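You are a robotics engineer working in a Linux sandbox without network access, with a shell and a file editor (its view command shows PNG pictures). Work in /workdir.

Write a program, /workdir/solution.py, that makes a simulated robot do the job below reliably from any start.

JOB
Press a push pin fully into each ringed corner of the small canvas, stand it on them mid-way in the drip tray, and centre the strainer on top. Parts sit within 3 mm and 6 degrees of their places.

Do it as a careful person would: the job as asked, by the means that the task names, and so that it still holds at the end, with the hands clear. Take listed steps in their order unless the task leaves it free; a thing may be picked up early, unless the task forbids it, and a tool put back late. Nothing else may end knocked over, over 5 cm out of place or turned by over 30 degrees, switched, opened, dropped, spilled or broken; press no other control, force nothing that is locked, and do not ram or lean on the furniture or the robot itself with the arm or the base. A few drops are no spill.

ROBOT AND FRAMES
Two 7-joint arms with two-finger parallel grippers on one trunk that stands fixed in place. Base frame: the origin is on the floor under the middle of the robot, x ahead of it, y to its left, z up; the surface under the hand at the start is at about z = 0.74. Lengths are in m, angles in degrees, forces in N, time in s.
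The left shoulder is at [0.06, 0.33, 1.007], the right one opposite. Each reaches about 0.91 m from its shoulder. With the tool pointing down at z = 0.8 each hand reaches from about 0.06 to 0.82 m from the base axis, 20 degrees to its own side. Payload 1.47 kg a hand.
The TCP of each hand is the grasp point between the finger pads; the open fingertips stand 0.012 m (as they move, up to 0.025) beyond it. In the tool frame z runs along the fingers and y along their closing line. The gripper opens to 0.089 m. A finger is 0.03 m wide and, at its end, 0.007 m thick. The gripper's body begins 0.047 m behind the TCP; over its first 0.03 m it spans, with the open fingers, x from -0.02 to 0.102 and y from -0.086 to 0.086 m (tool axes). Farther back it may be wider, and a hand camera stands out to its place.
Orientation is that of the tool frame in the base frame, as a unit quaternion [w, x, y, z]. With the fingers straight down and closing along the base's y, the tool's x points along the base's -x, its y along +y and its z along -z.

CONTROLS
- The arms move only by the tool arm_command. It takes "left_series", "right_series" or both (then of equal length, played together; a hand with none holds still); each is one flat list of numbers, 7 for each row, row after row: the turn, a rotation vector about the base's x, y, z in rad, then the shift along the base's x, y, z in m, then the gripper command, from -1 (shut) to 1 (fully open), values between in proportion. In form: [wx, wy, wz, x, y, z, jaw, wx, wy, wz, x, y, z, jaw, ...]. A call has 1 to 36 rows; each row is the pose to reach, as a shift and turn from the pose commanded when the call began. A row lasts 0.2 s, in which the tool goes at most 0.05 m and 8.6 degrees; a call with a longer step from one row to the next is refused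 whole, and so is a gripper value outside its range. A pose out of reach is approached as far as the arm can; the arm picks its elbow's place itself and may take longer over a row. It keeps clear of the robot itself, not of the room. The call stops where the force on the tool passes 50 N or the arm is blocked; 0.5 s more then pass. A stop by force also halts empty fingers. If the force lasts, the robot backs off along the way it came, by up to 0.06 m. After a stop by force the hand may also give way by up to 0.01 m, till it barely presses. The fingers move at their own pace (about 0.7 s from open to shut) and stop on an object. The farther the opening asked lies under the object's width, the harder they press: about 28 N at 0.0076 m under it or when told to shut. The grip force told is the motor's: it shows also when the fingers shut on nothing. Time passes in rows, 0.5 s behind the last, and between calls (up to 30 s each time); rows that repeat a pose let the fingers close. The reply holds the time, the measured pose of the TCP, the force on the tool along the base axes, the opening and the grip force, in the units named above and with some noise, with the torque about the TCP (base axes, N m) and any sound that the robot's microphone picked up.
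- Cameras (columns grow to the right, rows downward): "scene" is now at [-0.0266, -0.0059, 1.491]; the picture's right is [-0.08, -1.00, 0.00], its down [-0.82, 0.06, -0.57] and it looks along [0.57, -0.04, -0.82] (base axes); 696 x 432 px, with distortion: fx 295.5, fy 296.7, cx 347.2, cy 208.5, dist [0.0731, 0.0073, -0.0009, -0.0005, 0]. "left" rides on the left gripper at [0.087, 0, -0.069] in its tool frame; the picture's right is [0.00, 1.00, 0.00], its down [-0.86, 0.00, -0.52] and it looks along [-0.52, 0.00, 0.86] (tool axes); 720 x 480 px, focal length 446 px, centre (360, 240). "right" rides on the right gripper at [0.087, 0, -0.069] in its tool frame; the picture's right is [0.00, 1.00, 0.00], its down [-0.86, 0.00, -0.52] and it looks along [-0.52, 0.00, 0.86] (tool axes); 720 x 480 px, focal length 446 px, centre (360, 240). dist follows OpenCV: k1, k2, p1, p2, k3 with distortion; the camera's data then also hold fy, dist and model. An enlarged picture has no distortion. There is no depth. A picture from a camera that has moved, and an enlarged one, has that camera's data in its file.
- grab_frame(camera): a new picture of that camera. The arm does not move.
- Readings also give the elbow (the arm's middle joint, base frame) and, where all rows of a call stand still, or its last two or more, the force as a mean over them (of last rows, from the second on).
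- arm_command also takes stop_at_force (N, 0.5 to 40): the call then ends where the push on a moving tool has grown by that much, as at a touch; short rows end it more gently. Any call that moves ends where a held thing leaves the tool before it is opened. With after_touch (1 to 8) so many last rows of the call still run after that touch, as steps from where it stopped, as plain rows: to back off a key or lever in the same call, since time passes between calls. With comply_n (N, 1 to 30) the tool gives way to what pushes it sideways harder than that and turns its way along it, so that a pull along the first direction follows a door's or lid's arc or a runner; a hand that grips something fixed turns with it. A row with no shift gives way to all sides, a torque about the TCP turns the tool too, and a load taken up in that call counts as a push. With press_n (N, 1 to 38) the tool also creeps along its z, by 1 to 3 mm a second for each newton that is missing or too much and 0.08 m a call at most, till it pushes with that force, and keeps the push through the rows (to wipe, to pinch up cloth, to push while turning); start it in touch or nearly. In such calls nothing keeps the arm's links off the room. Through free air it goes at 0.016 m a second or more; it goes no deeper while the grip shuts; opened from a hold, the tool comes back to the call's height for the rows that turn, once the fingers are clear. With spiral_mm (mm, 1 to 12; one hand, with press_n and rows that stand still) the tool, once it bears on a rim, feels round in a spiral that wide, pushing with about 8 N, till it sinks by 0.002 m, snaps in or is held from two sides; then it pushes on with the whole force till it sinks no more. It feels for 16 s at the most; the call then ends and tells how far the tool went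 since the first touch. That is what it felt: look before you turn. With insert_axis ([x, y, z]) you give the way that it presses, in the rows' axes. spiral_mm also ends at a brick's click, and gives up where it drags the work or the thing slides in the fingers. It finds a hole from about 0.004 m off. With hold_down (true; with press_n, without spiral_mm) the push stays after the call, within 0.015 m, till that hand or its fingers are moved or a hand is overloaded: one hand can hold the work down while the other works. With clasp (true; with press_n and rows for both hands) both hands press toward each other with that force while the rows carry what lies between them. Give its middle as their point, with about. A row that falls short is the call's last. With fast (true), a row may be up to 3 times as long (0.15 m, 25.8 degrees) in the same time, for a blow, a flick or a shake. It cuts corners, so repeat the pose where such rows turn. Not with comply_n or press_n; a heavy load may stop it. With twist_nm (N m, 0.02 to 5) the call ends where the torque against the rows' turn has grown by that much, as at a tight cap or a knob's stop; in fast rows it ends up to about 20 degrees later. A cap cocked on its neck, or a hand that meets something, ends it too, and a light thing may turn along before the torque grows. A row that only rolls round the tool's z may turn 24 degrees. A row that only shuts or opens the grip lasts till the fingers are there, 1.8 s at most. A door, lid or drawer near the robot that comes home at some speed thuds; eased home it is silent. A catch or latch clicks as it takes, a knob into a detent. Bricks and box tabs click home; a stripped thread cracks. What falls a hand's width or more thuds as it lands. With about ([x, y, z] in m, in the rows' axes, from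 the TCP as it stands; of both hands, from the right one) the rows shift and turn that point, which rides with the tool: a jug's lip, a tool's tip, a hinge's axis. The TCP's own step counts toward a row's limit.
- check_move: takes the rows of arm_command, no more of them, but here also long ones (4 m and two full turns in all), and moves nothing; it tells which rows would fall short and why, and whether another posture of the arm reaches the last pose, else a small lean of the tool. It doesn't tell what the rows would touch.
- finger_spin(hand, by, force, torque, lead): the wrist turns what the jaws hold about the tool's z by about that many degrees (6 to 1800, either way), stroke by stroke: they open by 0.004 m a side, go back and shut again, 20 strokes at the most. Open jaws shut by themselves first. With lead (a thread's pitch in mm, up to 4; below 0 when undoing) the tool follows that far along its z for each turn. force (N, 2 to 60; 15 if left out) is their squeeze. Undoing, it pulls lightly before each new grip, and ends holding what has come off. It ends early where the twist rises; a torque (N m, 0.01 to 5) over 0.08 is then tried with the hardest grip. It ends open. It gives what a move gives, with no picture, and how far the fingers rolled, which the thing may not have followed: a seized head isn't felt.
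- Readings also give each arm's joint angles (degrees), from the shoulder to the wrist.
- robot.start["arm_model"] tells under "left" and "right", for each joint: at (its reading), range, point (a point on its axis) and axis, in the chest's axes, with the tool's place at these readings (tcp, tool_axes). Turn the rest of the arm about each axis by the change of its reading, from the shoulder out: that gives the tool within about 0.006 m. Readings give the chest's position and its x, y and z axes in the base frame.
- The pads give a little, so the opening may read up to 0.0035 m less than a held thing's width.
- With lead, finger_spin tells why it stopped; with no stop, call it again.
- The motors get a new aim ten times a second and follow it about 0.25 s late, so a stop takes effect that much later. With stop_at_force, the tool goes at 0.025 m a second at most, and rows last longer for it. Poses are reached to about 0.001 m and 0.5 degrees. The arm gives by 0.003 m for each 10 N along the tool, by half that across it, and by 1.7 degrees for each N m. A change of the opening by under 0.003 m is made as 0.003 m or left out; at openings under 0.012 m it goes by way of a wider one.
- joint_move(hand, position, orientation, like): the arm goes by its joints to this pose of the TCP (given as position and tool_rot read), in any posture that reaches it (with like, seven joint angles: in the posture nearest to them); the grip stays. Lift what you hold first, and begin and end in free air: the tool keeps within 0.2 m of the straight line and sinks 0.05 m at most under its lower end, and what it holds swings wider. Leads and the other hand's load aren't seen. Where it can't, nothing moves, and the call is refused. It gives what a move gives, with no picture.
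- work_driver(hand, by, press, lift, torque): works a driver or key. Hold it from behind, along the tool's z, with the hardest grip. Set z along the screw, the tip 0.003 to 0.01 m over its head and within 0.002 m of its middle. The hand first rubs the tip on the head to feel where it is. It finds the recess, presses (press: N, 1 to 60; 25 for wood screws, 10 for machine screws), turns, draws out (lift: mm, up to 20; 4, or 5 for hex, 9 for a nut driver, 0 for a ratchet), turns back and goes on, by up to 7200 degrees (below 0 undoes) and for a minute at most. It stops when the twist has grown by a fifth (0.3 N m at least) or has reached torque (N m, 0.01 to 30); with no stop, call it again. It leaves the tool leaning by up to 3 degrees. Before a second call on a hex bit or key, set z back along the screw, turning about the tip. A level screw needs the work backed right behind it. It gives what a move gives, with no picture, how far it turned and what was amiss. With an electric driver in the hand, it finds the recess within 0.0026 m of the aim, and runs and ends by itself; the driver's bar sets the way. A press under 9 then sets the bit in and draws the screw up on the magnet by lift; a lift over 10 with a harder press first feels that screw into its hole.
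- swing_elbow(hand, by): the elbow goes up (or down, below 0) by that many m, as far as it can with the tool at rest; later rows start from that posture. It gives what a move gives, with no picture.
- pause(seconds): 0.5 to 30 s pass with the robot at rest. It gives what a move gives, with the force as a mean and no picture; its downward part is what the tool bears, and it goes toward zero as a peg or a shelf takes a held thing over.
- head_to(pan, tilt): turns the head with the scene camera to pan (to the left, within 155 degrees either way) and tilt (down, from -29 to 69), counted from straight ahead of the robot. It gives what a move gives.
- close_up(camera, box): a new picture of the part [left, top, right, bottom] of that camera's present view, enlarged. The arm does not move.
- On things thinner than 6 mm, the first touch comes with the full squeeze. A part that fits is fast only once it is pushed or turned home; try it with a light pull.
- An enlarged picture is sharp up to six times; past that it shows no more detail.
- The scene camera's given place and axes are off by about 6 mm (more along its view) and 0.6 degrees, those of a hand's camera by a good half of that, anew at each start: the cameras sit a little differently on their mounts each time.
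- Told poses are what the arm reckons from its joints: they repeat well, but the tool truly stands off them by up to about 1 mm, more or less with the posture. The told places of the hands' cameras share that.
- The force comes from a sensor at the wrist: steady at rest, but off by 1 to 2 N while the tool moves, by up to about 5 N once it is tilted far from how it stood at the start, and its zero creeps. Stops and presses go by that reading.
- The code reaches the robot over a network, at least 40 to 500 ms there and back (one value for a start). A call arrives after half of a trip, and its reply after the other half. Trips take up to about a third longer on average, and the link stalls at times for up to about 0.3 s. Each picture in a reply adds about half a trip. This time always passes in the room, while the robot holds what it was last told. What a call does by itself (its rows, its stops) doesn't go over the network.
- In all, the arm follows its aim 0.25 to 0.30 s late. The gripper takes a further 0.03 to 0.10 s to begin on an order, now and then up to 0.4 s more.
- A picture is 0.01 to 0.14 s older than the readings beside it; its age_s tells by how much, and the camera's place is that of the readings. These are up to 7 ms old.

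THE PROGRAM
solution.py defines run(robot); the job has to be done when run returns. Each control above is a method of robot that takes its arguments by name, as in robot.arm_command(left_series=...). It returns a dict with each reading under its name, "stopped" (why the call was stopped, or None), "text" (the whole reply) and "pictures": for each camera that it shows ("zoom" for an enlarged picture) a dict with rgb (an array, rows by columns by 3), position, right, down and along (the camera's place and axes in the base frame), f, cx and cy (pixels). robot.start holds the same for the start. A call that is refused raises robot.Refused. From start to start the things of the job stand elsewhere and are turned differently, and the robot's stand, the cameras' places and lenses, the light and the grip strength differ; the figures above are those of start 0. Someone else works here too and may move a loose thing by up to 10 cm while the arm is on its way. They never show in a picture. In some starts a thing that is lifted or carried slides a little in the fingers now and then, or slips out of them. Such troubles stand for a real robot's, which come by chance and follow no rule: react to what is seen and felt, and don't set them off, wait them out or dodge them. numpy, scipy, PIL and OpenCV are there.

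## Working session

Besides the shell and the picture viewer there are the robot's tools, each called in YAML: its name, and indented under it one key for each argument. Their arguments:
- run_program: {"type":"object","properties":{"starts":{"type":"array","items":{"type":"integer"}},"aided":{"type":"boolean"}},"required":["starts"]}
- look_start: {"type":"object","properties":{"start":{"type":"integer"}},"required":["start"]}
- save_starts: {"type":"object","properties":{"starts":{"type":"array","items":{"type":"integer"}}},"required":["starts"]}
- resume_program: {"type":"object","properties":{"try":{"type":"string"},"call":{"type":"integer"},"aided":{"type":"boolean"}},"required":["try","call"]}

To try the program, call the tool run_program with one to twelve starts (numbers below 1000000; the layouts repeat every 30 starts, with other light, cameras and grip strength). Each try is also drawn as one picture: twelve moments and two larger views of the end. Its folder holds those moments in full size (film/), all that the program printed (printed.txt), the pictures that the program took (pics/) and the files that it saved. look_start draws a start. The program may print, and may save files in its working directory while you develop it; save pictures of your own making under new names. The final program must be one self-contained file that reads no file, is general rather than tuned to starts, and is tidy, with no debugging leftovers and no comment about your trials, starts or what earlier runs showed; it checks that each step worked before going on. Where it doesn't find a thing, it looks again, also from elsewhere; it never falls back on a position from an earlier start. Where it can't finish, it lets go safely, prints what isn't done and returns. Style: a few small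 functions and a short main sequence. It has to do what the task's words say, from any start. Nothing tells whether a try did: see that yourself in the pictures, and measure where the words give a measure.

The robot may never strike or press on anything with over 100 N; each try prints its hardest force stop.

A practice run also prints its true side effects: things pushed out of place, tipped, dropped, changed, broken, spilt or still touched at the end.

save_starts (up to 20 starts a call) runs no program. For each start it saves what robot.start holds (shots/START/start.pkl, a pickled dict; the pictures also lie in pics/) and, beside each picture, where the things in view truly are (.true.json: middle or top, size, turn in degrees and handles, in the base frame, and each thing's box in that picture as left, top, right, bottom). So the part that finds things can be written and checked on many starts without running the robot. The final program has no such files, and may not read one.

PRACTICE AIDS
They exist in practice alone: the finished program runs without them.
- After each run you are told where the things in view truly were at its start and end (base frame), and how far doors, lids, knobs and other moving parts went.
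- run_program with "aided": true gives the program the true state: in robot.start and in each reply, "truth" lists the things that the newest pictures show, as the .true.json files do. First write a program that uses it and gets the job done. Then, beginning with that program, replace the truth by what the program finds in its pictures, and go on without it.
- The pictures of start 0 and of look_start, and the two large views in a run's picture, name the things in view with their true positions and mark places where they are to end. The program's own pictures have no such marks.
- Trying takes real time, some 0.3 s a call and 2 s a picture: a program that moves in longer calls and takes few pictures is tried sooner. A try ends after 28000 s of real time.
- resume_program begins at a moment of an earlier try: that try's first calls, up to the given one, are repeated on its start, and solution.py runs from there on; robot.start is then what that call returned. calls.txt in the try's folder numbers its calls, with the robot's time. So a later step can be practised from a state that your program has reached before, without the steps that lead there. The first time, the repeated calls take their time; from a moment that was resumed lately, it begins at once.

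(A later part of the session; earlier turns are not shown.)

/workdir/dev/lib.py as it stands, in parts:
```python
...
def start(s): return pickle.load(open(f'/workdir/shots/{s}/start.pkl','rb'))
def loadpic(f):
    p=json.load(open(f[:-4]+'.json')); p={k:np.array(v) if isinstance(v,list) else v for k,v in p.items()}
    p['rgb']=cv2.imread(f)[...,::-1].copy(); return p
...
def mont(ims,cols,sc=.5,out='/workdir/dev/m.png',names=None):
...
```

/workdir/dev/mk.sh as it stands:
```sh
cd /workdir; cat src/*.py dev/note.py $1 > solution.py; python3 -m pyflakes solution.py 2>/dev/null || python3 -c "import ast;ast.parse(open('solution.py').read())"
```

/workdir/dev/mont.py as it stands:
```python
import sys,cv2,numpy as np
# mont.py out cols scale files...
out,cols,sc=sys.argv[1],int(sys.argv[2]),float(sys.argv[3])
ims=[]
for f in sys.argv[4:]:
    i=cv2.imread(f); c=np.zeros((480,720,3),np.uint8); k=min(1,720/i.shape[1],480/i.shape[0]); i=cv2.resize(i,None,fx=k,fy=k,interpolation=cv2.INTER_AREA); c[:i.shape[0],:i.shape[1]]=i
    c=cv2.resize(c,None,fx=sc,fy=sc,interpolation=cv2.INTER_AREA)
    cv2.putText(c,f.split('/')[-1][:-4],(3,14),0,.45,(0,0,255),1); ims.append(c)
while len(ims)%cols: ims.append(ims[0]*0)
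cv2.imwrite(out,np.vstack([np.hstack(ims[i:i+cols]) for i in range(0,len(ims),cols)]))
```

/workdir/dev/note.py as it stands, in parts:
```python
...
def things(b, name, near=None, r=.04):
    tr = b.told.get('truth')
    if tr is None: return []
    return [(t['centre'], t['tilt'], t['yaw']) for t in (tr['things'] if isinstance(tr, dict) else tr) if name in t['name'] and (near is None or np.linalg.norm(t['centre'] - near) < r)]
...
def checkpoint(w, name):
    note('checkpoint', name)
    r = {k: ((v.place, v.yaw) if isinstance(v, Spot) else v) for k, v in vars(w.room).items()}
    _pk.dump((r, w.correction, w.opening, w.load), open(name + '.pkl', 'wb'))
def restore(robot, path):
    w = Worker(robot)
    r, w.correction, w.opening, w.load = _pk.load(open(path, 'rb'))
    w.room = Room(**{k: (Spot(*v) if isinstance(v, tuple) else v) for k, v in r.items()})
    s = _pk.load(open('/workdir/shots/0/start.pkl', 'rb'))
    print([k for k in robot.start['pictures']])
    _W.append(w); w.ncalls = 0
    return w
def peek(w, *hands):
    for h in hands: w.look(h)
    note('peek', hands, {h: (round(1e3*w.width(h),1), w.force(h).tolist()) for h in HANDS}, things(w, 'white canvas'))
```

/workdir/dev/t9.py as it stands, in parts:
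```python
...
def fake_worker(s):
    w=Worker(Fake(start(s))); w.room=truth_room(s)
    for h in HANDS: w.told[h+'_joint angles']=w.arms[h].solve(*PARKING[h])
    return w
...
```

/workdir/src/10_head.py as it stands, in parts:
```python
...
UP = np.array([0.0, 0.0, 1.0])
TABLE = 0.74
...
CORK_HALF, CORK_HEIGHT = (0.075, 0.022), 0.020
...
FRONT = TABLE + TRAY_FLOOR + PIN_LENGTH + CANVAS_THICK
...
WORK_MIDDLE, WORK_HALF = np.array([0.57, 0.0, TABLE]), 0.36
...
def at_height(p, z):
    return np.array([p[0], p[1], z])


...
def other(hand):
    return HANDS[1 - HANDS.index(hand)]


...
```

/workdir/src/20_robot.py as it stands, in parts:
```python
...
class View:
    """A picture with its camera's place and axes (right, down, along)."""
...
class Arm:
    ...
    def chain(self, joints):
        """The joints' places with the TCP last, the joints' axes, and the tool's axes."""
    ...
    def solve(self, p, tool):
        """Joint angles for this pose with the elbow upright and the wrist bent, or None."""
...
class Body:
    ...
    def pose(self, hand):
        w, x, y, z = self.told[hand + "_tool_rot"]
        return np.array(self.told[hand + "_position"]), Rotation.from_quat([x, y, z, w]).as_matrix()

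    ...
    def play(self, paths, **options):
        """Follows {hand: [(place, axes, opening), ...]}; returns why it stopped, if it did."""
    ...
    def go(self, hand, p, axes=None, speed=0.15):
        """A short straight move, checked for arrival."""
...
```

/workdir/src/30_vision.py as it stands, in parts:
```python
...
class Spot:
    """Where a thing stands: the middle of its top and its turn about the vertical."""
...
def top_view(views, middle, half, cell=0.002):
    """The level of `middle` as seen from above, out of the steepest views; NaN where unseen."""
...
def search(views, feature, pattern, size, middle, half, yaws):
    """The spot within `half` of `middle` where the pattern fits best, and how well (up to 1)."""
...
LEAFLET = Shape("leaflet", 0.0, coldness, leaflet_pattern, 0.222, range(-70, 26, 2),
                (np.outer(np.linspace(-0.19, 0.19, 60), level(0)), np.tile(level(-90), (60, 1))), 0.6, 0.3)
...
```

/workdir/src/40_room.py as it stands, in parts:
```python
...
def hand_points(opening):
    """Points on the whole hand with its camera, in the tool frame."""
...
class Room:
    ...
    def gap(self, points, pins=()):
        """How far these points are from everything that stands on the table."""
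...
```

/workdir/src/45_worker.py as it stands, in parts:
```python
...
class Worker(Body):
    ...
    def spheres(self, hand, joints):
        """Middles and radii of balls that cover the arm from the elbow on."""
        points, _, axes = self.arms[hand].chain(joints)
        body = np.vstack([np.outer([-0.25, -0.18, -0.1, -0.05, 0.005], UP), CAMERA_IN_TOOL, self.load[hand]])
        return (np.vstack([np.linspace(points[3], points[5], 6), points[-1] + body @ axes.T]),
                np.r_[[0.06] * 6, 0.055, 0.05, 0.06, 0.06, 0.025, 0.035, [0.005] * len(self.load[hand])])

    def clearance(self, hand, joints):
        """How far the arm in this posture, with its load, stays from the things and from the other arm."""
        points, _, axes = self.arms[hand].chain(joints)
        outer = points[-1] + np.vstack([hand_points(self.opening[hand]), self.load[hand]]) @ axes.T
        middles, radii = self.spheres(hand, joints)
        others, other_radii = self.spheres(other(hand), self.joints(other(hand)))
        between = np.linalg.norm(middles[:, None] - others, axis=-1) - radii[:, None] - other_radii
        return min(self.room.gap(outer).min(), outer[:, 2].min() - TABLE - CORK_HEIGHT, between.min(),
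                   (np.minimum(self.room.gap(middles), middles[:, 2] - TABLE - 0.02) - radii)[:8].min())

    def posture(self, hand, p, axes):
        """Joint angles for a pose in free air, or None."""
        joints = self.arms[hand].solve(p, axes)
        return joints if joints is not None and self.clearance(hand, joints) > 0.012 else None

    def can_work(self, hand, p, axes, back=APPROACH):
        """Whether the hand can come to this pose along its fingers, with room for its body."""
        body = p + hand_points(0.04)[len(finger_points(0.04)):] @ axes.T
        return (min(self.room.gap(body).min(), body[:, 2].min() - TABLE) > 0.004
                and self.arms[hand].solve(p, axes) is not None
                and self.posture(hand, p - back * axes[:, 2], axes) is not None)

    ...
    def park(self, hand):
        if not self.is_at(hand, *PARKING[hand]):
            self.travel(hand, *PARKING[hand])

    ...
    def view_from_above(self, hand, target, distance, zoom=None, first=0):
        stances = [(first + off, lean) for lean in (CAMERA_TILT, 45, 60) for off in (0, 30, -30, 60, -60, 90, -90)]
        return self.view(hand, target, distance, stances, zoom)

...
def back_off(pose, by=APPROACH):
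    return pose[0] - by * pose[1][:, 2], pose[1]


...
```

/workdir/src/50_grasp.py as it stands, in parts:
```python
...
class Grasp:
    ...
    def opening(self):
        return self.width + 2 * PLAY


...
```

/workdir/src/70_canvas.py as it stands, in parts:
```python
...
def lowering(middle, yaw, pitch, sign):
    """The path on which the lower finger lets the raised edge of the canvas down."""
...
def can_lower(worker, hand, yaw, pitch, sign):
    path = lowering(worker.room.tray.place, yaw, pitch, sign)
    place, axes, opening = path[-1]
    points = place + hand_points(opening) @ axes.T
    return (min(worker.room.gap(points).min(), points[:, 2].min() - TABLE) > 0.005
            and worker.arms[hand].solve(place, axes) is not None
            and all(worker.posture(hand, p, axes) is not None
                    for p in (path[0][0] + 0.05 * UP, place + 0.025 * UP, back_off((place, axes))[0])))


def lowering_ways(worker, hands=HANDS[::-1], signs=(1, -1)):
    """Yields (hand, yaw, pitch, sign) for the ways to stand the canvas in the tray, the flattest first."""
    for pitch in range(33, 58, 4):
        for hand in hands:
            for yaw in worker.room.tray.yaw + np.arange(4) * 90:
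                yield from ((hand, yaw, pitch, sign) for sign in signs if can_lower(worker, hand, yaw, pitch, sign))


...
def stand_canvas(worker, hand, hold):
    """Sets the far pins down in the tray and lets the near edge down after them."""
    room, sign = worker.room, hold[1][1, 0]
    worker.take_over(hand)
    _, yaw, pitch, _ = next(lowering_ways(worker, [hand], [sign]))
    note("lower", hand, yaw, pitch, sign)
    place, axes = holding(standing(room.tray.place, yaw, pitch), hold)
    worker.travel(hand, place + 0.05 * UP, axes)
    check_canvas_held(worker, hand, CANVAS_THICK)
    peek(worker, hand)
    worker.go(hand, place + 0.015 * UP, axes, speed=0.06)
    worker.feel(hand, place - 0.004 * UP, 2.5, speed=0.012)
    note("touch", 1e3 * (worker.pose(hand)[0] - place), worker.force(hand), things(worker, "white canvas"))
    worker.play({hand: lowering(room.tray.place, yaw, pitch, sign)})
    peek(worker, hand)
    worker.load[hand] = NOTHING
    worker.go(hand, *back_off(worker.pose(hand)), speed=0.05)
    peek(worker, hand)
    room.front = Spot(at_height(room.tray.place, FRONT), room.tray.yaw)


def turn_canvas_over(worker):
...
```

```bash
cd /workdir && cat > dev/t10.py <<'E'
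src=open('/workdir/dev/t9.py').read().split("if __name__")[0]; exec(src)
for s in (9,0,11):
  w=fake_worker(s); w.room.canvas=None
  for yaw in w.room.tray.yaw+np.array([180,270]):
    for pitch in (33,41,49,53):
      for sign in (1,-1):
        path=lowering(w.room.tray.place,yaw,pitch,sign); p,ax,o=path[-1]
        pts=p+hand_points(o)@ax.T; g=w.room.gap(pts)
        js=[w.arms['right'].solve(q,ax) for q in (p,path[0][0]+.05*UP,p+.025*UP,back_off((p,ax))[0])]
        print(s,yaw,pitch,sign,round(o*1e3),'gap',round(g.min()*1e3,1),hand_points(o)[g.argmin()],'z',round(1e3*(pts[:,2].min()-TABLE),1),[None if j is None else round(1e3*w.clearance('right',j)) for j in js], None if js[0] is None else js[0].round())
E
python3 dev/t10.py
```

```text
9 180.0 33 1 35 gap 3.0 [ 0.02   -0.0673 -0.06  ] z 8.0 [-27, 88, -2, 5] [ 44.  48.  -0.  91. -99.  36.  39.]
9 180.0 33 -1 35 gap 3.0 [-0.02    0.0673 -0.06  ] z 8.0 [None, None, None, None] None
9 180.0 41 1 41 gap 3.9 [ 0.02   -0.0694 -0.045 ] z 8.5 [-21, 106, 4, 18] [ 42.  48.  -0.  88. -85.  30.  24.]
9 180.0 41 -1 41 gap 3.9 [-0.02    0.0694 -0.045 ] z 8.5 [None, None, None, None] None
9 180.0 49 1 49 gap 9.3 [-0.008  -0.0381 -0.0004] z 8.1 [-16, 122, 9, 29] [ 40.  49.  -0.  86. -66.  27.   6.]
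9 180.0 49 -1 49 gap 9.3 [-0.008   0.0381 -0.0004] z 8.1 [None, 122, None, None] None
9 180.0 53 1 55 gap 10.2 [-0.008  -0.0408  0.0067] z 8.0 [-14, 129, 11, 34] [ 40.  49.  -0.  84. -55.  28.  -5.]
9 180.0 53 -1 55 gap 10.2 [-0.008   0.0408  0.0067] z 8.0 [-14, 129, 11, 34] [ 48.  50. -12.  85. -42.  23. 169.]
9 270.0 33 1 35 gap -12.7 [-0.02   -0.0673 -0.06  ] z 8.0 [None, None, None, None] None
9 270.0 33 -1 35 gap -12.7 [ 0.02    0.0673 -0.06  ] z 8.0 [-27, 76, -13, -5] [ 16.  62.   0.  66.  70.  59. -28.]
9 270.0 41 1 41 gap -11.5 [-0.02   -0.0694 -0.045 ] z 8.5 [None, None, None, None] None
9 270.0 41 -1 41 gap -11.5 [ 0.02    0.0694 -0.045 ] z 8.5 [-21, 102, -3, 4] [ 18.  61.   0.  65.  61.  55. -20.]
9 270.0 49 1 49 gap -4.5 [-0.015  -0.0722 -0.04  ] z 8.1 [None, 122, None, 16] None
9 270.0 49 -1 49 gap -4.5 [ 0.015   0.0722 -0.04  ] z 8.1 [-16, 122, 8, 16] [ 21.  60.   0.  63.  51.  52. -10.]
9 270.0 53 1 55 gap 0.1 [-0.015  -0.0741 -0.04  ] z 8.0 [-14, 129, 11, 22] [   3.   66.   34.   63.    7.   44. -169.]
9 270.0 53 -1 55 gap 0.1 [ 0.015   0.0741 -0.04  ] z 8.0 [-14, 129, 11, 22] [22. 61.  0. 61. 45. 52. -5.]
0 135.0 33 1 35 gap 3.3 [ 0.02   -0.0673 -0.06  ] z 8.0 [-27, 88, -2, 5] [ 48.  57.  -0.  74. -62.  71.  37.]
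0 135.0 33 -1 35 gap 3.3 [-0.02    0.0673 -0.06  ] z 8.0 [-27, 88, -2, 5] [  48.   57.   -0.   74.  -62.   71. -143.]
0 135.0 41 1 41 gap 4.1 [ 0.02   -0.0694 -0.045 ] z 8.5 [-21, 106, 4, 18] [ 45.  53.  -0.  77. -56.  65.  33.]
0 135.0 41 -1 41 gap 4.1 [-0.02    0.0694 -0.045 ] z 8.5 [-21, None, 4, 18] [  45.   53.   -0.   77.  -56.   65. -148.]
0 135.0 49 1 49 gap 9.3 [ 0.     -0.0381 -0.0004] z 8.1 [-16, 122, 9, 29] [ 42.  51.  -0.  78. -49.  60.  26.]
0 135.0 49 -1 49 gap 9.3 [ 0.      0.0381 -0.0004] z 8.1 [-16, None, 9, 29] [ 82.  74. -63.  80.  23.  51. 169.]
0 135.0 53 1 55 gap 10.2 [ 0.008  -0.0408  0.0067] z 8.0 [-14, 129, 11, 34] [ 41.  50.  -0.  79. -45.  58.  23.]
0 135.0 53 -1 55 gap 10.2 [-0.008   0.0408  0.0067] z 8.0 [-14, None, 11, 34] [ 78.  68. -57.  81.  19.  49. 169.]
0 225.0 33 1 35 gap 5.2 [ 0.015  -0.0376 -0.012 ] z 8.0 [None, None, None, None] None
0 225.0 33 -1 35 gap 5.2 [-0.015   0.0376 -0.012 ] z 8.0 [-27, 88, -2, 5] [ 18.  32.   0. 117. 134.  31. -64.]
0 225.0 41 1 41 gap 7.3 [-0.008  -0.034   0.0005] z 8.5 [None, None, None, None] None
0 225.0 41 -1 41 gap 7.3 [0.008  0.034  0.0005] z 8.5 [-21, None, 4, 18] [ 21.  32.   0. 113. 123.  21. -50.]
0 225.0 49 1 49 gap 9.3 [ 0.     -0.0381 -0.0004] z 8.1 [None, 122, None, None] None
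0 225.0 49 -1 49 gap 9.3 [ 0.      0.0381 -0.0004] z 8.1 [None, 122, None, None] None
0 225.0 53 1 55 gap 10.2 [-0.008  -0.0408  0.0067] z 8.0 [None, 129, None, None] None
0 225.0 53 -1 55 gap 10.2 [0.008  0.0408 0.0067] z 8.0 [None, 129, None, None] None
11 180.0 33 1 35 gap 3.0 [ 0.02   -0.0673 -0.06  ] z 8.0 [-27, 88, -2, 5] [ 58.  34.  -0. 114. -98.  46.  52.]
11 180.0 33 -1 35 gap 3.0 [-0.02    0.0673 -0.06  ] z 8.0 [None, None, None, None] None
11 180.0 41 1 41 gap 3.9 [ 0.02   -0.0694 -0.045 ] z 8.5 [-21, 106, 4, 18] [ 55.  33.  -0. 112. -89.  38.  41.]
11 180.0 41 -1 41 gap 3.9 [-0.02    0.0694 -0.045 ] z 8.5 [None, None, None, None] None
11 180.0 49 1 49 gap 9.3 [-0.008  -0.0381 -0.0004] z 8.1 [-16, 122, 9, 29] [ 51.  33.  -0. 111. -77.  32.  28.]
11 180.0 49 -1 49 gap 9.3 [-0.008   0.0381 -0.0004] z 8.1 [None, None, None, None] None
11 180.0 53 1 55 gap 10.2 [-0.008  -0.0408  0.0067] z 8.0 [-14, 129, 11, 34] [ 50.  33.  -0. 110. -69.  29.  20.]
11 180.0 53 -1 55 gap 10.2 [-0.008   0.0408  0.0067] z 8.0 [None, 129, None, None] None
11 270.0 33 1 35 gap 5.2 [-0.015  -0.0376 -0.012 ] z 8.0 [None, 88, None, None] None
11 270.0 33 -1 35 gap 5.2 [-0.015   0.0376 -0.012 ] z 8.0 [-27, 88, -2, 5] [ 22.  38.   0. 108.  86.  51. -48.]
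11 270.0 41 1 41 gap 7.3 [-0.008  -0.034   0.0005] z 8.5 [None, None, 4, None] None
11 270.0 41 -1 41 gap 7.3 [-0.008   0.034   0.0005] z 8.5 [-21, 106, 4, 18] [ 25.  36.   0. 107.  79.  44. -39.]
11 270.0 49 1 49 gap 9.3 [-0.008  -0.0381 -0.0004] z 8.1 [-16, None, 9, 29] [ -18.   51.   51.  112.    6.   17. -169.]
11 270.0 49 -1 49 gap 9.3 [ 0.      0.0381 -0.0004] z 8.1 [-16, 122, 9, 29] [ 28.  35.   0. 106.  69.  38. -28.]
11 270.0 53 1 55 gap 10.2 [-0.008  -0.0408  0.0067] z 8.0 [-14, None, 11, None] [ -11.   46.   45.  110.   10.   20. -169.]
11 270.0 53 -1 55 gap 10.2 [0.008  0.0408 0.0067] z 8.0 [-14, 129, 11, 34] [ 30.  35.   0. 105.  62.  36. -21.]
```

```bash
cd /workdir && python3 - <<'E'
def sub(f,a,b):
    s=open(f).read(); assert s.count(a)==1,(f,a,s.count(a)); open(f,'w').write(s.replace(a,b))
sub('src/70_canvas.py','''for p in (path[0][0] + 0.05 * UP, place + 0.025 * UP, back_off((place, axes))[0])))''','''for p in (path[0][0] + 0.05 * UP, place - 0.075 * axes[:, 2])))''')
sub('src/70_canvas.py','''worker.go(hand, *back_off(worker.pose(hand)), speed=0.05)''','''worker.go(hand, *back_off(worker.pose(hand), 0.075), speed=0.05)''')
sub('src/70_canvas.py','range(33, 58, 4)','range(37, 58, 2)')
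E
python3 dev/t9.py | cut -c1-130
cat > dev/f1.py <<'E'
def run(robot):
    w = restore(robot, '/workdir/runs/015_start9/pins.pkl')
    s = _pk.load(open('/workdir/shots/9/start.pkl', 'rb'))
    robot.start['pictures'] = {**s['pictures'], **robot.start['pictures']}
    turn_canvas_over(w)
    checkpoint(w, 'stood')
    w.view_from_above('right', w.room.front.place, 0.3)
    w.view_from_above('right', w.room.front.place, 0.36, first=30)
E
sh dev/mk.sh dev/f1.py; tail -3 runs/015_start9/calls.txt | cut -c1-200
```

```text
[[-175.0, 175.0], [-116.0, 118.0], [-175.0, 175.0], [-3.0, 181.0], [-175.0, 175.0], [-95.0, 178.0], [-175.0, 175.0]]
0 left -64.0 [0.416 0.024 0.88 ] ('right', np.float64(225.0), 37, np.float64(-1.0)) [ 20.  32.   0. 115. 130.  26. -58.] [ 20.   5
1 left -89.0 [0.387  0.0285 0.88  ] ('right', np.float64(270.0), 37, np.float64(-1.0)) [ 26.  47.   0.  91.  79.  47. -35.] [ 21. 
2 left -105.0 [ 0.476 -0.091  0.88 ] ('right', np.float64(270.0), 37, np.float64(-1.0)) [ 13.  58.   0.  70.  65.  59. -28.] [  3.
3 left -90.0 [ 0.378 -0.007  0.88 ] ('right', np.float64(180.0), 43, np.float64(1.0)) [ 49.  37.  -0. 105. -86.  33.  33.] [ 23. -
4 left -128.0 [0.409 0.011 0.88 ] ('right', np.float64(135.0), 43, np.float64(1.0)) [ 44.  53.  -0.  77. -55.  64.  31.] [ 24. -10
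5 left -105.0 [0.415 0.    0.88 ] ('right', np.float64(270.0), 37, np.float64(-1.0)) [ 19.  51.   0.  83.  72.  53. -32.] [ 17.   
6 left -123.0 [ 0.433 -0.04   0.88 ] ('right', np.float64(225.0), 39, np.float64(-1.0)) [ 12.  29.   0. 119. 118.  28. -53.] [ 11.
7 left -88.0 [ 0.477 -0.026  0.88 ] ('right', np.float64(270.0), 37, np.float64(-1.0)) [ 17.  61.   0.  66.  66.  57. -24.] [ 11. 
8 left -94.0 [ 0.3847 -0.0577  0.88  ] ('right', np.float64(270.0), 37, np.float64(-1.0)) [ 16.  41.   0. 100.  75.  53. -41.] [ 1
9 left -87.0 [ 0.502 -0.023  0.88 ] ('right', np.float64(180.0), 43, np.float64(1.0)) [ 42.  48.  -0.  88. -80.  29.  20.] [ 14.  
10 left -72.0 [ 0.386 -0.087  0.88 ] ('right', np.float64(270.0), 37, np.float64(-1.0)) [ 16.  41.   0. 100.  75.  53. -41.] [ 14.
11 left -84.0 [0.381  0.0115 0.88  ] ('right', np.float64(270.0), 37, np.float64(-1.0)) [ 23.  37.   0. 108.  83.  47. -44.] [ 20.
12 left -91.0 [ 0.411 -0.023  0.88 ] ('right', np.float64(180.0), 43, np.float64(1.0)) [ 41.  37.  -0. 105. -93.  28.  33.] [ 18. 
13 left -92.0 [ 0.398 -0.054  0.88 ] ('right', np.float64(270.0), 37, np.float64(-1.0)) [ 16.  41.   0. 100.  75.  53. -41.] [ 10.
14 left -61.0 [ 0.407 -0.064  0.88 ] ('right', np.float64(135.0), 43, np.float64(1.0)) [ 39.  44.  -0.  92. -60.  57.  35.] [ 11. 
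15 left -129.0 [0.444 0.057 0.88 ] ('right', np.float64(225.0), 37, np.float64(-1.0)) [ 20.  32.   0. 115. 130.  26. -58.] [ 22.  
16 left -75.0 [ 0.431 -0.025  0.88 ] ('right', np.float64(270.0), 37, np.float64(-1.0)) [ 19.  51.   0.  83.  72.  53. -32.] [ 13.
17 left -89.0 [0.438 0.    0.88 ] ('right', np.float64(180.0), 43, np.float64(1.0)) [ 45.  42.  -0.  97. -84.  31.  27.] [ 20.  -5
18 left -133.0 [ 0.373 -0.049  0.88 ] ('right', np.float64(270.0), 39, np.float64(-1.0)) [ 17.  41.   0. 100.  73.  51. -39.] [ 11
19 left -79.0 [ 0.476 -0.043  0.88 ] ('right', np.float64(180.0), 43, np.float64(1.0)) [ 42.  48.  -0.  88. -80.  29.  20.] [ 12. 
20 left -134.0 [ 0.429 -0.027  0.88 ] ('right', np.float64(135.0), 43, np.float64(1.0)) [ 39.  44.  -0.  92. -60.  57.  35.] [ 16.
21 left -109.0 [0.424 0.034 0.88 ] ('right', np.float64(225.0), 37, np.float64(-1.0)) [ 20.  32.   0. 115. 129.  26. -58.] [ 20.  
22 left -105.0 [ 0.383 -0.022  0.88 ] ('right', np.float64(180.0), 43, np.float64(1.0)) [ 49.  37.  -0. 105. -86.  33.  34.] [ 20.
23 left -98.0 [ 0.467 -0.046  0.88 ] ('right', np.float64(270.0), 37, np.float64(-1.0)) [ 13.  58.   0.  71.  65.  59. -28.] [  9.
24 left -49.0 [ 0.407 -0.042  0.88 ] ('right', np.float64(225.0), 37, np.float64(-1.0)) [ 11.  29.   0. 120. 121.  31. -57.] [ 11.
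25 left -96.0 [ 0.39  -0.024  0.88 ] ('right', np.float64(270.0), 39, np.float64(-1.0)) [ 22.  43.   0.  96.  75.  48. -36.] [ 15.
26 left -93.0 [ 0.365 -0.018  0.88 ] ('right', np.float64(270.0), 37, np.float64(-1.0)) [ 21.  44.   0.  96.  77.  50. -38.] [ 17.
27 left -49.0 [ 0.466 -0.015  0.88 ] ('right', np.float64(135.0), 43, np.float64(1.0)) [ 39.  44.  -0.  92. -60.  57.  35.] [ 16. 
28 left -93.0 [ 0.464 -0.014  0.88 ] ('right', np.float64(270.0), 37, np.float64(-1.0)) [ 17.  61.   0.  66.  66.  57. -24.] [ 13.
29 left -68.0 [ 0.483 -0.036  0.88 ] ('right', np.float64(225.0), 37, np.float64(-1.0)) [ 10.  38.   0. 105. 111.  29. -46.] [ 10.
312 423.3 s arm_command
313 424.4 s arm_command
314 426.9 s joint_move
```

resume_program:
  try: "015_start9"
  call: 314
  aided: true

```text
start 9: the program crashed; ended at 455 s after 21 calls; force stops 0; side effects: prep canvas is still touched; picture: runs/016_start9/film.png
truly, at the start (base frame, m): small white canvas middle [0.502, -0.023, 0.748], turned 3.0 degrees; pouring strainer middle [0.738, -0.057, 0.757], turned 166.0 degrees; large push pin middle [0.624, 0.134, 0.751], turned 25.0 degrees; large push pin middle [0.691, 0.147, 0.751], turned 90.0 degrees; large push pin middle [0.624, -0.044, 0.747], turned 16.0 degrees; large push pin middle [0.666, 0.044, 0.751], turned -127.0 degrees; cork block middle [0.485, 0.147, 0.75], turned 0.0 degrees; canvas leaflet middle [0.617, 0.364, 0.873], turned -3.0 degrees; drip tray middle [0.705, 0.102, 0.747], turned 0.0 degrees
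truly, at the end (base frame, m): small white canvas middle [0.501, -0.029, 0.875], turned 0.0 degrees; pouring strainer middle [0.738, -0.057, 0.757], turned 166.0 degrees; large push pin middle [0.563, -0.063, 0.929], turned -105.0 degrees; large push pin middle [0.563, 0.025, 0.841], turned -36.0 degrees; large push pin middle [0.439, 0.025, 0.842], turned -101.0 degrees; large push pin middle [0.439, -0.063, 0.929], turned 18.0 degrees; cork block middle [0.485, 0.147, 0.75], turned 0.0 degrees; drip tray middle [0.705, 0.102, 0.747], turned 0.0 degrees; canvas leaflet middle [0.617, 0.364, 0.873], turned -3.0 degrees
[]
Traceback (most recent call last):
  File "solution.py", line 1658, in run
    turn_canvas_over(w)
    ~~~~~~~~~~~~~~~~^^^
  File "solution.py", line 1566, in turn_canvas_over
    stand_canvas(worker, other(giver), holds[other(giver)])
    ~~~~~~~~~~~~^^^^^^^^^^^^^^^^^^^^^^^^^^^^^^^^^^^^^^^^^^^
  File "solution.py", line 1542, in stand_canvas
    _, yaw, pitch, _ = next(lowering_ways(worker, [hand], [sign]))
                       ~~~~^^^^^^^^^^^^^^^^^^^^^^^^^^^^^^^^^^^^^^^
StopIteration
```

```bash
cd /workdir && cat runs/016_start9/log.txt; ls runs/016_start9/pics runs/016_start9/film; python3 dev/mont.py dev/m.png 3 0.6 $(ls runs/016_start9/pics/*.png | tail -5) runs/016_start9/film/11*
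```

```text
[0 427s r448] plan left 270 [ 0.502  -0.0224  0.88  ] [[0.0, 1.0, -0.0], [-0.71, 0.0, 0.71], [0.71, 0.0, 0.71]]
[3 431s r453] canvas Spot([502.  -22.4],3.3) Spot([508.3 -24.5],4.9)
[13 446s r479] peek ('right', 'left') {'left': (26.0, [-0.7, -0.2, -1.5]), 'right': (49.6, [-0.2, -1.1, -0.9])} [([0.501, -0.03, 0.875], 45, 0.0)]
[20 453s r494] peek ('right', 'left') {'left': (45.1, [-0.9, -0.3, -0.7]), 'right': (16.8, [0.0, -1.1, -1.0])} [([0.501, -0.029, 0.875], 45, 0.0)]
runs/016_start9/film:
00_0s.png
01_28s.png
02_53s.png
03_74s.png
04_103s.png
05_131s.png
06_163s.png
07_208s.png
08_260s.png
09_305s.png
10_378s.png
11_455s.png

runs/016_start9/pics:
358_left.json
358_left.png
368_right.json
368_right.png
369_left.json
369_left.png
375_right.json
375_right.png
376_left.json
376_left.png
```

View /workdir/dev/m.png

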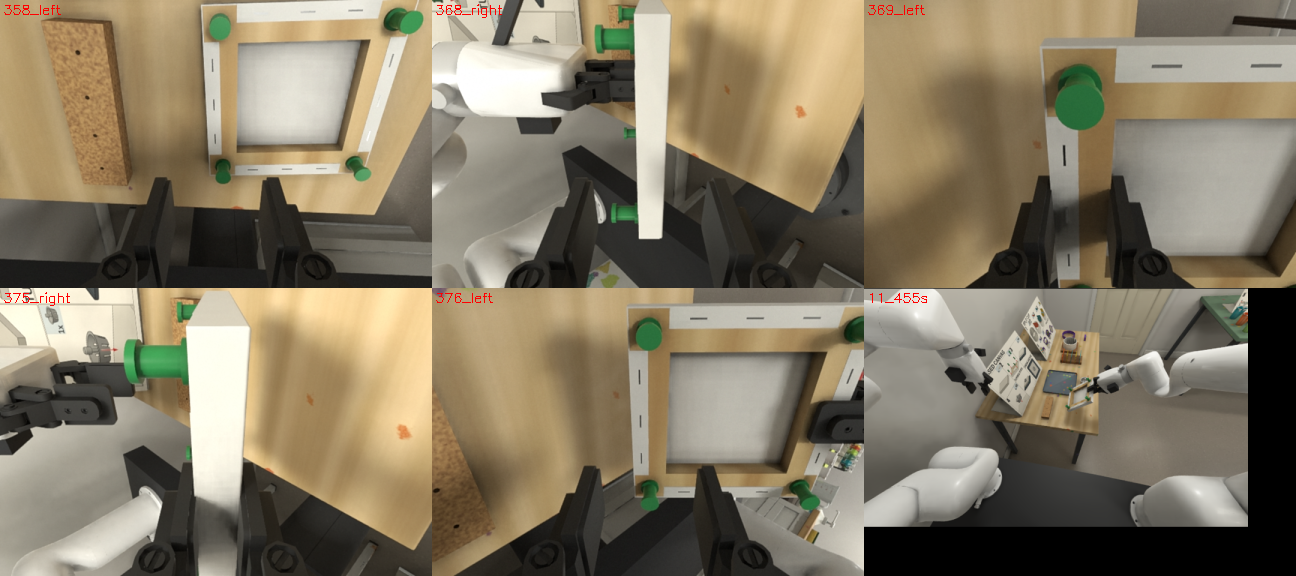

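```bash
cd /workdir && python3 - <<'E'
def sub(f,a,b):
    s=open(f).read(); assert s.count(a)==1,(f,a,s.count(a)); open(f,'w').write(s.replace(a,b))
sub('src/70_canvas.py','''            and worker.arms[hand].solve(place, axes) is not None
            and all(worker.posture(hand, p, axes) is not None
                    for p in (path[0][0] + 0.05 * UP, place - 0.075 * axes[:, 2])))''','''            and all(worker.arms[hand].solve(*back_off((place, axes), back)) is not None for back in (0, 0.075))
            and worker.posture(hand, path[0][0] + 0.05 * UP, axes) is not None)''')
E
sh dev/mk.sh dev/f1.py
```

```text
(no output)
```

resume_program:
  try: "015_start9"
  call: 314
  aided: true

```text
start 9: the program ran to its end; ended at 490 s after 39 calls; force stops 0; side effects: none; picture: runs/017_start9/film.png
truly, at the start (base frame, m): small white canvas middle [0.502, -0.023, 0.748], turned 3.0 degrees; pouring strainer middle [0.738, -0.057, 0.757], turned 166.0 degrees; large push pin middle [0.624, 0.134, 0.751], turned 25.0 degrees; large push pin middle [0.691, 0.147, 0.751], turned 90.0 degrees; large push pin middle [0.624, -0.044, 0.747], turned 16.0 degrees; large push pin middle [0.666, 0.044, 0.751], turned -127.0 degrees; cork block middle [0.485, 0.147, 0.75], turned 0.0 degrees; canvas leaflet middle [0.617, 0.364, 0.873], turned -3.0 degrees; drip tray middle [0.705, 0.102, 0.747], turned 0.0 degrees
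truly, at the end (base frame, m): small white canvas middle [0.703, 0.094, 0.773], turned -180.0 degrees; pouring strainer middle [0.738, -0.057, 0.757], turned 166.0 degrees; large push pin middle [0.641, 0.156, 0.759], turned -133.0 degrees; large push pin middle [0.765, 0.157, 0.759], turned -82.0 degrees; drip tray middle [0.705, 0.102, 0.747], turned 0.0 degrees; canvas leaflet middle [0.62, 0.439, 0.873], turned 2.0 degrees; cork block middle [0.485, 0.147, 0.75], turned 0.0 degrees; long divider middle [0.955, 0.121, 0.775], turned 0.0 degrees; short divider middle [0.955, 0.089, 0.775], turned 0.0 degrees; medium divider middle [0.955, 0.057, 0.775], turned 0.0 degrees; slotted block middle [0.955, 0.057, 0.751], turned 0.0 degrees; short divider middle [0.955, 0.025, 0.775], turned 0.0 degrees; medium divider middle [0.955, -0.007, 0.775], turned 0.0 degrees; split cup leaflet middle [1.125, 0.336, 0.873], turned 0.0 degrees; split cup body middle [1.109, 0.087, 0.777], turned 0.0 degrees
[]
```

```bash
cd /workdir && R=runs/$(ls runs | tail -1); cat $R/log.txt; python3 dev/mont.py dev/m.png 3 0.6 $(ls $R/pics/*.png | tail -5) $R/film/11*
```

```text
[0 427s r4] plan right 90 [ 0.476  -0.0112  0.97  ] [[-0.24, -0.94, 0.24], [0.66, -0.34, -0.66], [0.71, 0.0, 0.71]]
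[4 434s r12] canvas Spot([502.  -22.4],3.3) Spot([507.4 -24.7],4.8)
[17 457s r57] peek ('left', 'right') {'left': (50.4, [-1.1, 0.0, -0.6]), 'right': (26.0, [0.1, -1.1, -1.8])} [([0.473, -0.006, 0.964], 45, 20.0)]
[24 464s r75] peek ('left', 'right') {'left': (17.2, [-1.1, -0.1, -0.4]), 'right': (45.1, [-0.1, -0.9, -1.1])} [([0.474, -0.006, 0.964], 45, 20.0)]
[26 469s r88] lower left 90.21380233885652 37 1.0
[29 474s r103] peek ('left',) {'left': (16.8, [-1.2, -0.2, -0.7]), 'right': (45.1, [-0.4, 0.3, 0.0])} [([0.705, 0.071, 0.859], 143, -180.0)]
[31 477s r111] touch [ 0.5916  0.3419 -2.7334] [-1.1  0.   1.4] [([0.705, 0.071, 0.808], 144, 180.0)]
[33 482s r122] peek ('left',) {'left': (36.3, [-1.2, -0.2, -0.7]), 'right': (45.1, [-0.4, 0.0, -0.2])} [([0.703, 0.094, 0.773], 180, -180.0)]
[35 485s r128] peek ('left',) {'left': (36.3, [-1.1, -0.5, -0.8]), 'right': (45.1, [-0.5, 0.1, -0.1])} [([0.703, 0.094, 0.773], 180, -180.0)]
[35 485s r128] checkpoint stood
```

View /workdir/dev/m.png

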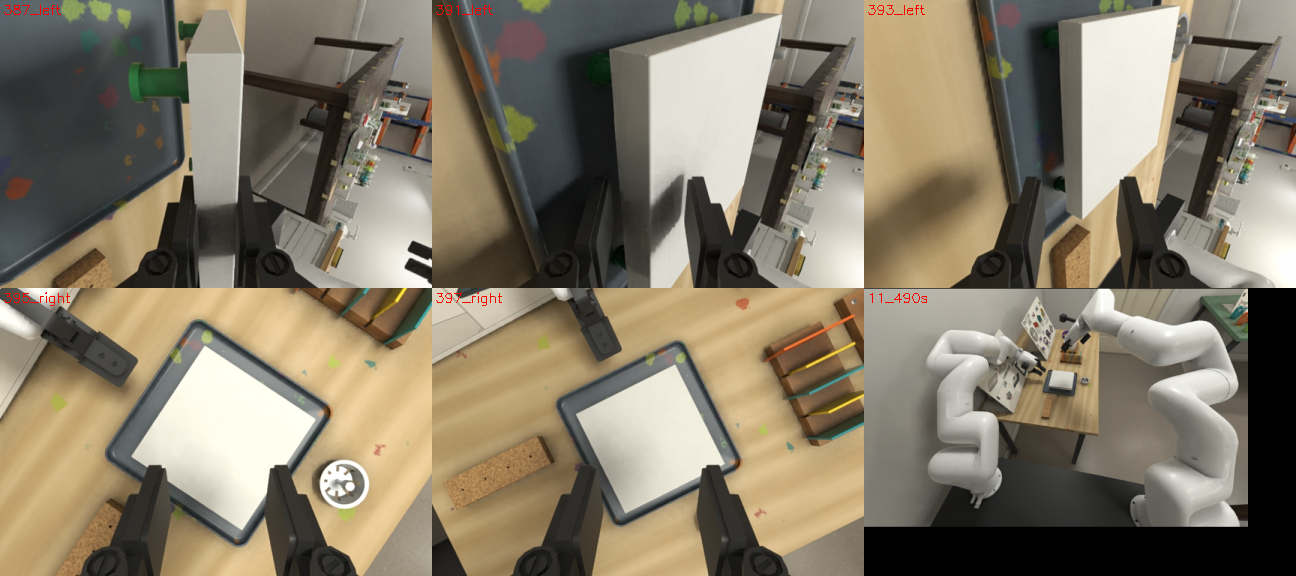

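```bash
cd /workdir && python3 - <<'E'
exec(open('/workdir/dev/lib.py').read())
for n in ('ready','pins'):
    print(pickle.load(open(f'runs/015_start9/{n}.pkl','rb'))[0])
fs=sorted(glob.glob('runs/015_start9/pics/*_left.png')+glob.glob('runs/015_start9/pics/*_right.png'))
print(fs[:22])
vs=[View(loadpic(f)) for f in fs[2:6]]
pic,pts=top_view(vs,WORK_MIDDLE,.58)
print(search(vs,LEAFLET.feature,LEAFLET.pattern,LEAFLET.size,WORK_MIDDLE,WORK_HALF,LEAFLET.yaws))
mont([v.rgb for v in vs]+[pic[::-1]],3,.6)
E
```

```text
{'canvas': (array([ 0.5032, -0.0235,  0.757 ]), np.float64(3.194003792565342)), 'tray': (array([0.7015, 0.1007, 0.753 ]), np.float64(0.30562422118915455)), 'strainer': (array([ 0.7389, -0.0578,  0.76  ]), np.float64(8.771907107645763e-23)), 'cork': (array([0.4799, 0.1468, 0.76  ]), np.float64(-0.3742036409924565)), 'leaflet': (array([0.606 , 0.2641, 0.74  ]), np.float64(-3.131013853565734)), 'loose': [], 'filled': set()}
{'canvas': (array([ 0.502 , -0.0224,  0.757 ]), np.float64(3.279942075547057)), 'tray': (array([0.7056, 0.1029, 0.753 ]), np.float64(0.21380233885652403)), 'strainer': (array([ 0.7383, -0.0562,  0.76  ]), np.float64(-6.896728590703373e-34)), 'cork': (array([0.4844, 0.1479, 0.76  ]), np.float64(-0.1245887581598149)), 'leaflet': (array([0.616 , 0.2678, 0.74  ]), np.float64(-3.128860226316293)), 'loose': [], 'filled': {0, 1, 2, 3}}
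['runs/015_start9/pics/000_left.png', 'runs/015_start9/pics/000_right.png', 'runs/015_start9/pics/008_right.png', 'runs/015_start9/pics/011_right.png', 'runs/015_start9/pics/014_left.png', 'runs/015_start9/pics/017_left.png', 'runs/015_start9/pics/020_left.png', 'runs/015_start9/pics/022_left.png', 'runs/015_start9/pics/025_left.png', 'runs/015_start9/pics/029_left.png', 'runs/015_start9/pics/033_right.png', 'runs/015_start9/pics/035_right.png', 'runs/015_start9/pics/038_right.png', 'runs/015_start9/pics/042_right.png', 'runs/015_start9/pics/044_right.png', 'runs/015_start9/pics/047_right.png', 'runs/015_start9/pics/050_left.png', 'runs/015_start9/pics/053_left.png']
(Spot(place=array([0.606, 0.264, 0.74 ]), yaw=-4), 0.9273796081542969)
```

View /workdir/dev/m.png

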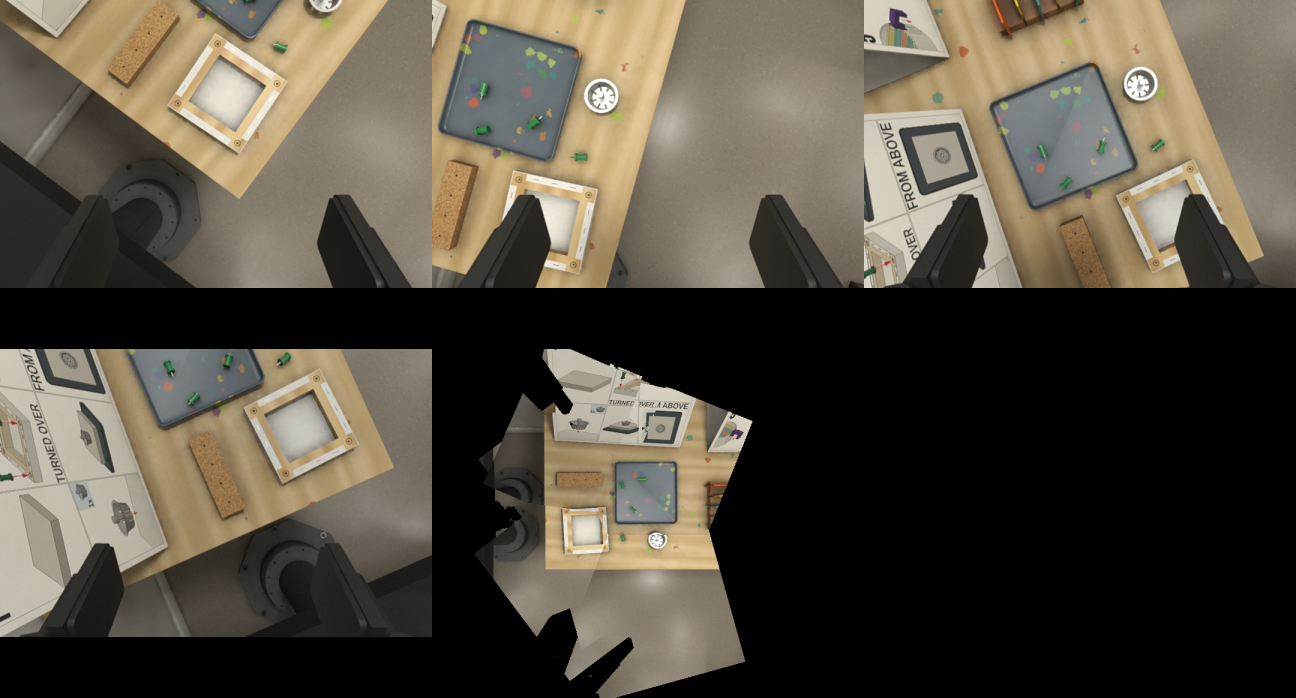

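```bash
cd /workdir && python3 - <<'E'
def sub(f,a,b):
    s=open(f).read(); assert s.count(a)==1,(f,a,s.count(a)); open(f,'w').write(s.replace(a,b))
sub('src/45_worker.py','''    def clearance(self, hand, joints):
        """How far the arm in this posture, with its load, stays from the things and from the other arm."""
        points, _, axes = self.arms[hand].chain(joints)
        outer = points[-1] + np.vstack([hand_points(self.opening[hand]), self.load[hand]]) @ axes.T
        middles, radii = self.spheres(hand, joints)
        others, other_radii = self.spheres(other(hand), self.joints(other(hand)))
        between = np.linalg.norm(middles[:, None] - others, axis=-1) - radii[:, None] - other_radii
        return min(self.room.gap(outer).min(), outer[:, 2].min() - TABLE - CORK_HEIGHT, between.min(),
                   (np.minimum(self.room.gap(middles), middles[:, 2] - TABLE - 0.02) - radii)[:8].min())
''','''    def arm_clearance(self, hand, joints):
        """How far forearm and wrist stay from the things."""
        middles, radii = self.spheres(hand, joints)
        return (np.minimum(self.room.gap(middles), middles[:, 2] - TABLE - CORK_HEIGHT) - radii)[:8].min()

    def clearance(self, hand, joints):
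        """How far the arm in this posture, with its load, stays from the things and from the other arm."""
        points, _, axes = self.arms[hand].chain(joints)
        outer = points[-1] + np.vstack([hand_points(self.opening[hand]), self.load[hand]]) @ axes.T
        middles, radii = self.spheres(hand, joints)
        others, other_radii = self.spheres(other(hand), self.joints(other(hand)))
        between = np.linalg.norm(middles[:, None] - others, axis=-1) - radii[:, None] - other_radii
        return min(self.room.gap(outer).min(), outer[:, 2].min() - TABLE - CORK_HEIGHT, between.min(),
                   self.arm_clearance(hand, joints))

    def reaches(self, hand, p, axes):
        """Whether the arm can take this pose with room for its wrist."""
        joints = self.arms[hand].solve(p, axes)
        return joints is not None and self.arm_clearance(hand, joints) > 0.008
''')
sub('src/45_worker.py','''                and self.arms[hand].solve(p, axes) is not None
                and self.posture''','''                and self.reaches(hand, p, axes) and self.posture''')
sub('src/70_canvas.py','''all(worker.arms[hand].solve(*back_off((place, axes), back)) is not None for back in (0, 0.075))''','''all(worker.reaches(hand, *back_off((place, axes), back)) for back in (0, 0.075))''')
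sub('src/70_canvas.py','''    worker.play({hand: lowering(room.tray.place, yaw, pitch, sign)})
    peek(worker, hand)
''','''    path = lowering(room.tray.place, yaw, pitch, sign)
    for k in range(0, len(path), 3):
        worker.play({hand: path[k:k + 3]})
        peek(worker, hand)
''')
sub('src/70_canvas.py','''    room.front = Spot(at_height(room.tray.place, FRONT), room.tray.yaw)
''','''    room.front = Spot(at_height(room.tray.place, FRONT), room.tray.yaw)
    worker.park(hand)
''')
E
sh dev/mk.sh dev/f1.py; python3 dev/t9.py | cut -c1-130 | grep -v "('right'"
```

```text
[[-175.0, 175.0], [-116.0, 118.0], [-175.0, 175.0], [-3.0, 181.0], [-175.0, 175.0], [-95.0, 178.0], [-175.0, 175.0]]
```

resume_program:
  try: "015_start9"
  call: 314
  aided: true

```text
start 9: the program ran to its end; ended at 483 s after 47 calls; force stops 0; side effects: none; picture: runs/018_start9/film.png
truly, at the start (base frame, m): small white canvas middle [0.502, -0.023, 0.748], turned 3.0 degrees; pouring strainer middle [0.738, -0.057, 0.757], turned 166.0 degrees; large push pin middle [0.624, 0.134, 0.751], turned 25.0 degrees; large push pin middle [0.691, 0.147, 0.751], turned 90.0 degrees; large push pin middle [0.624, -0.044, 0.747], turned 16.0 degrees; large push pin middle [0.666, 0.044, 0.751], turned -127.0 degrees; cork block middle [0.485, 0.147, 0.75], turned 0.0 degrees; canvas leaflet middle [0.617, 0.364, 0.873], turned -3.0 degrees; drip tray middle [0.705, 0.102, 0.747], turned 0.0 degrees
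truly, at the end (base frame, m): small white canvas middle [0.711, 0.102, 0.773], turned 90.0 degrees; pouring strainer middle [0.738, -0.057, 0.757], turned 166.0 degrees; large push pin middle [0.649, 0.164, 0.759], turned -169.0 degrees; large push pin middle [0.773, 0.164, 0.759], turned 136.0 degrees; large push pin middle [0.772, 0.04, 0.759], turned -173.0 degrees; large push pin middle [0.649, 0.04, 0.759], turned 66.0 degrees; drip tray middle [0.705, 0.102, 0.747], turned 0.0 degrees; cork block middle [0.485, 0.147, 0.75], turned 0.0 degrees; canvas leaflet middle [0.617, 0.364, 0.873], turned -3.0 degrees; medium divider middle [0.955, 0.057, 0.775], turned 0.0 degrees; short divider middle [0.955, 0.089, 0.775], turned 0.0 degrees; short divider middle [0.955, 0.025, 0.775], turned 0.0 degrees; long divider middle [0.955, 0.121, 0.775], turned 0.0 degrees; medium divider middle [0.955, -0.007, 0.775], turned 0.0 degrees; slotted block middle [0.955, 0.057, 0.751], turned 0.0 degrees
[]
```

```bash
cd /workdir && R=runs/$(ls runs | tail -1); cat $R/log.txt; python3 dev/mont.py dev/m.png 4 0.45 $(ls $R/pics/*.png | tail -11) $R/film/11*
```

```text
[0 427s r3] plan left 270 [ 0.502  -0.0224  0.88  ] [[0.0, 1.0, -0.0], [-0.71, 0.0, 0.71], [0.71, 0.0, 0.71]]
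[3 430s r7] canvas Spot([502.  -22.4],3.3) Spot([508.3 -24.6],4.9)
[13 444s r28] peek ('right', 'left') {'left': (26.0, [-0.9, -0.3, -1.5]), 'right': (49.6, [-0.3, -1.4, -0.8])} [([0.501, -0.03, 0.875], 45, -1.0)]
[20 451s r44] peek ('right', 'left') {'left': (45.1, [-0.6, -0.5, -0.5]), 'right': (16.8, [0.0, -1.2, -0.7])} [([0.5, -0.029, 0.875], 45, -1.0)]
[21 453s r48] lower right 180.2138023388565 43 1.0
[24 458s r60] peek ('right',) {'left': (45.1, [-0.4, 0.0, 0.0]), 'right': (16.8, [-0.9, 0.4, -1.2])} [([0.742, 0.102, 0.862], 137, 91.0)]
[26 462s r70] touch [-0.468   0.6646 -1.3433] [-0.6  0.6  0.3] [([0.743, 0.102, 0.811], 137, 91.0)]
[28 463s r73] peek ('right',) {'left': (45.1, [-0.6, 0.0, 0.0]), 'right': (24.4, [-0.1, 0.6, 0.3])} [([0.735, 0.102, 0.808], 144, 91.0)]
[30 465s r76] peek ('right',) {'left': (45.1, [-0.5, 0.0, 0.1]), 'right': (27.5, [-0.6, 0.4, -0.2])} [([0.729, 0.102, 0.802], 152, 90.0)]
[32 466s r79] peek ('right',) {'left': (45.1, [-0.6, 0.0, -0.1]), 'right': (30.9, [-0.4, 0.4, 0.2])} [([0.723, 0.102, 0.796], 159, 90.0)]
[34 467s r83] peek ('right',) {'left': (45.1, [-0.5, 0.0, 0.0]), 'right': (33.6, [-0.5, 0.6, -0.1])} [([0.718, 0.102, 0.788], 166, 90.0)]
[36 469s r86] peek ('right',) {'left': (45.1, [-0.5, -0.1, -0.1]), 'right': (36.7, [-0.7, 0.4, -0.4])} [([0.714, 0.102, 0.781], 174, 90.0)]
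[38 470s r89] peek ('right',) {'left': (45.1, [-0.5, 0.1, -0.1]), 'right': (41.2, [-0.5, 0.3, 0.1])} [([0.711, 0.102, 0.773], 180, 90.0)]
[40 471s r91] peek ('right',) {'left': (45.1, [-0.6, -0.1, 0.0]), 'right': (41.2, [-0.5, 0.4, 0.1])} [([0.711, 0.102, 0.773], 180, 90.0)]
[42 474s r94] peek ('right',) {'left': (45.1, [-0.4, 0.0, -0.1]), 'right': (41.2, [-0.7, 0.4, 0.3])} [([0.711, 0.102, 0.773], 180, 90.0)]
[43 477s r96] checkpoint stood
```

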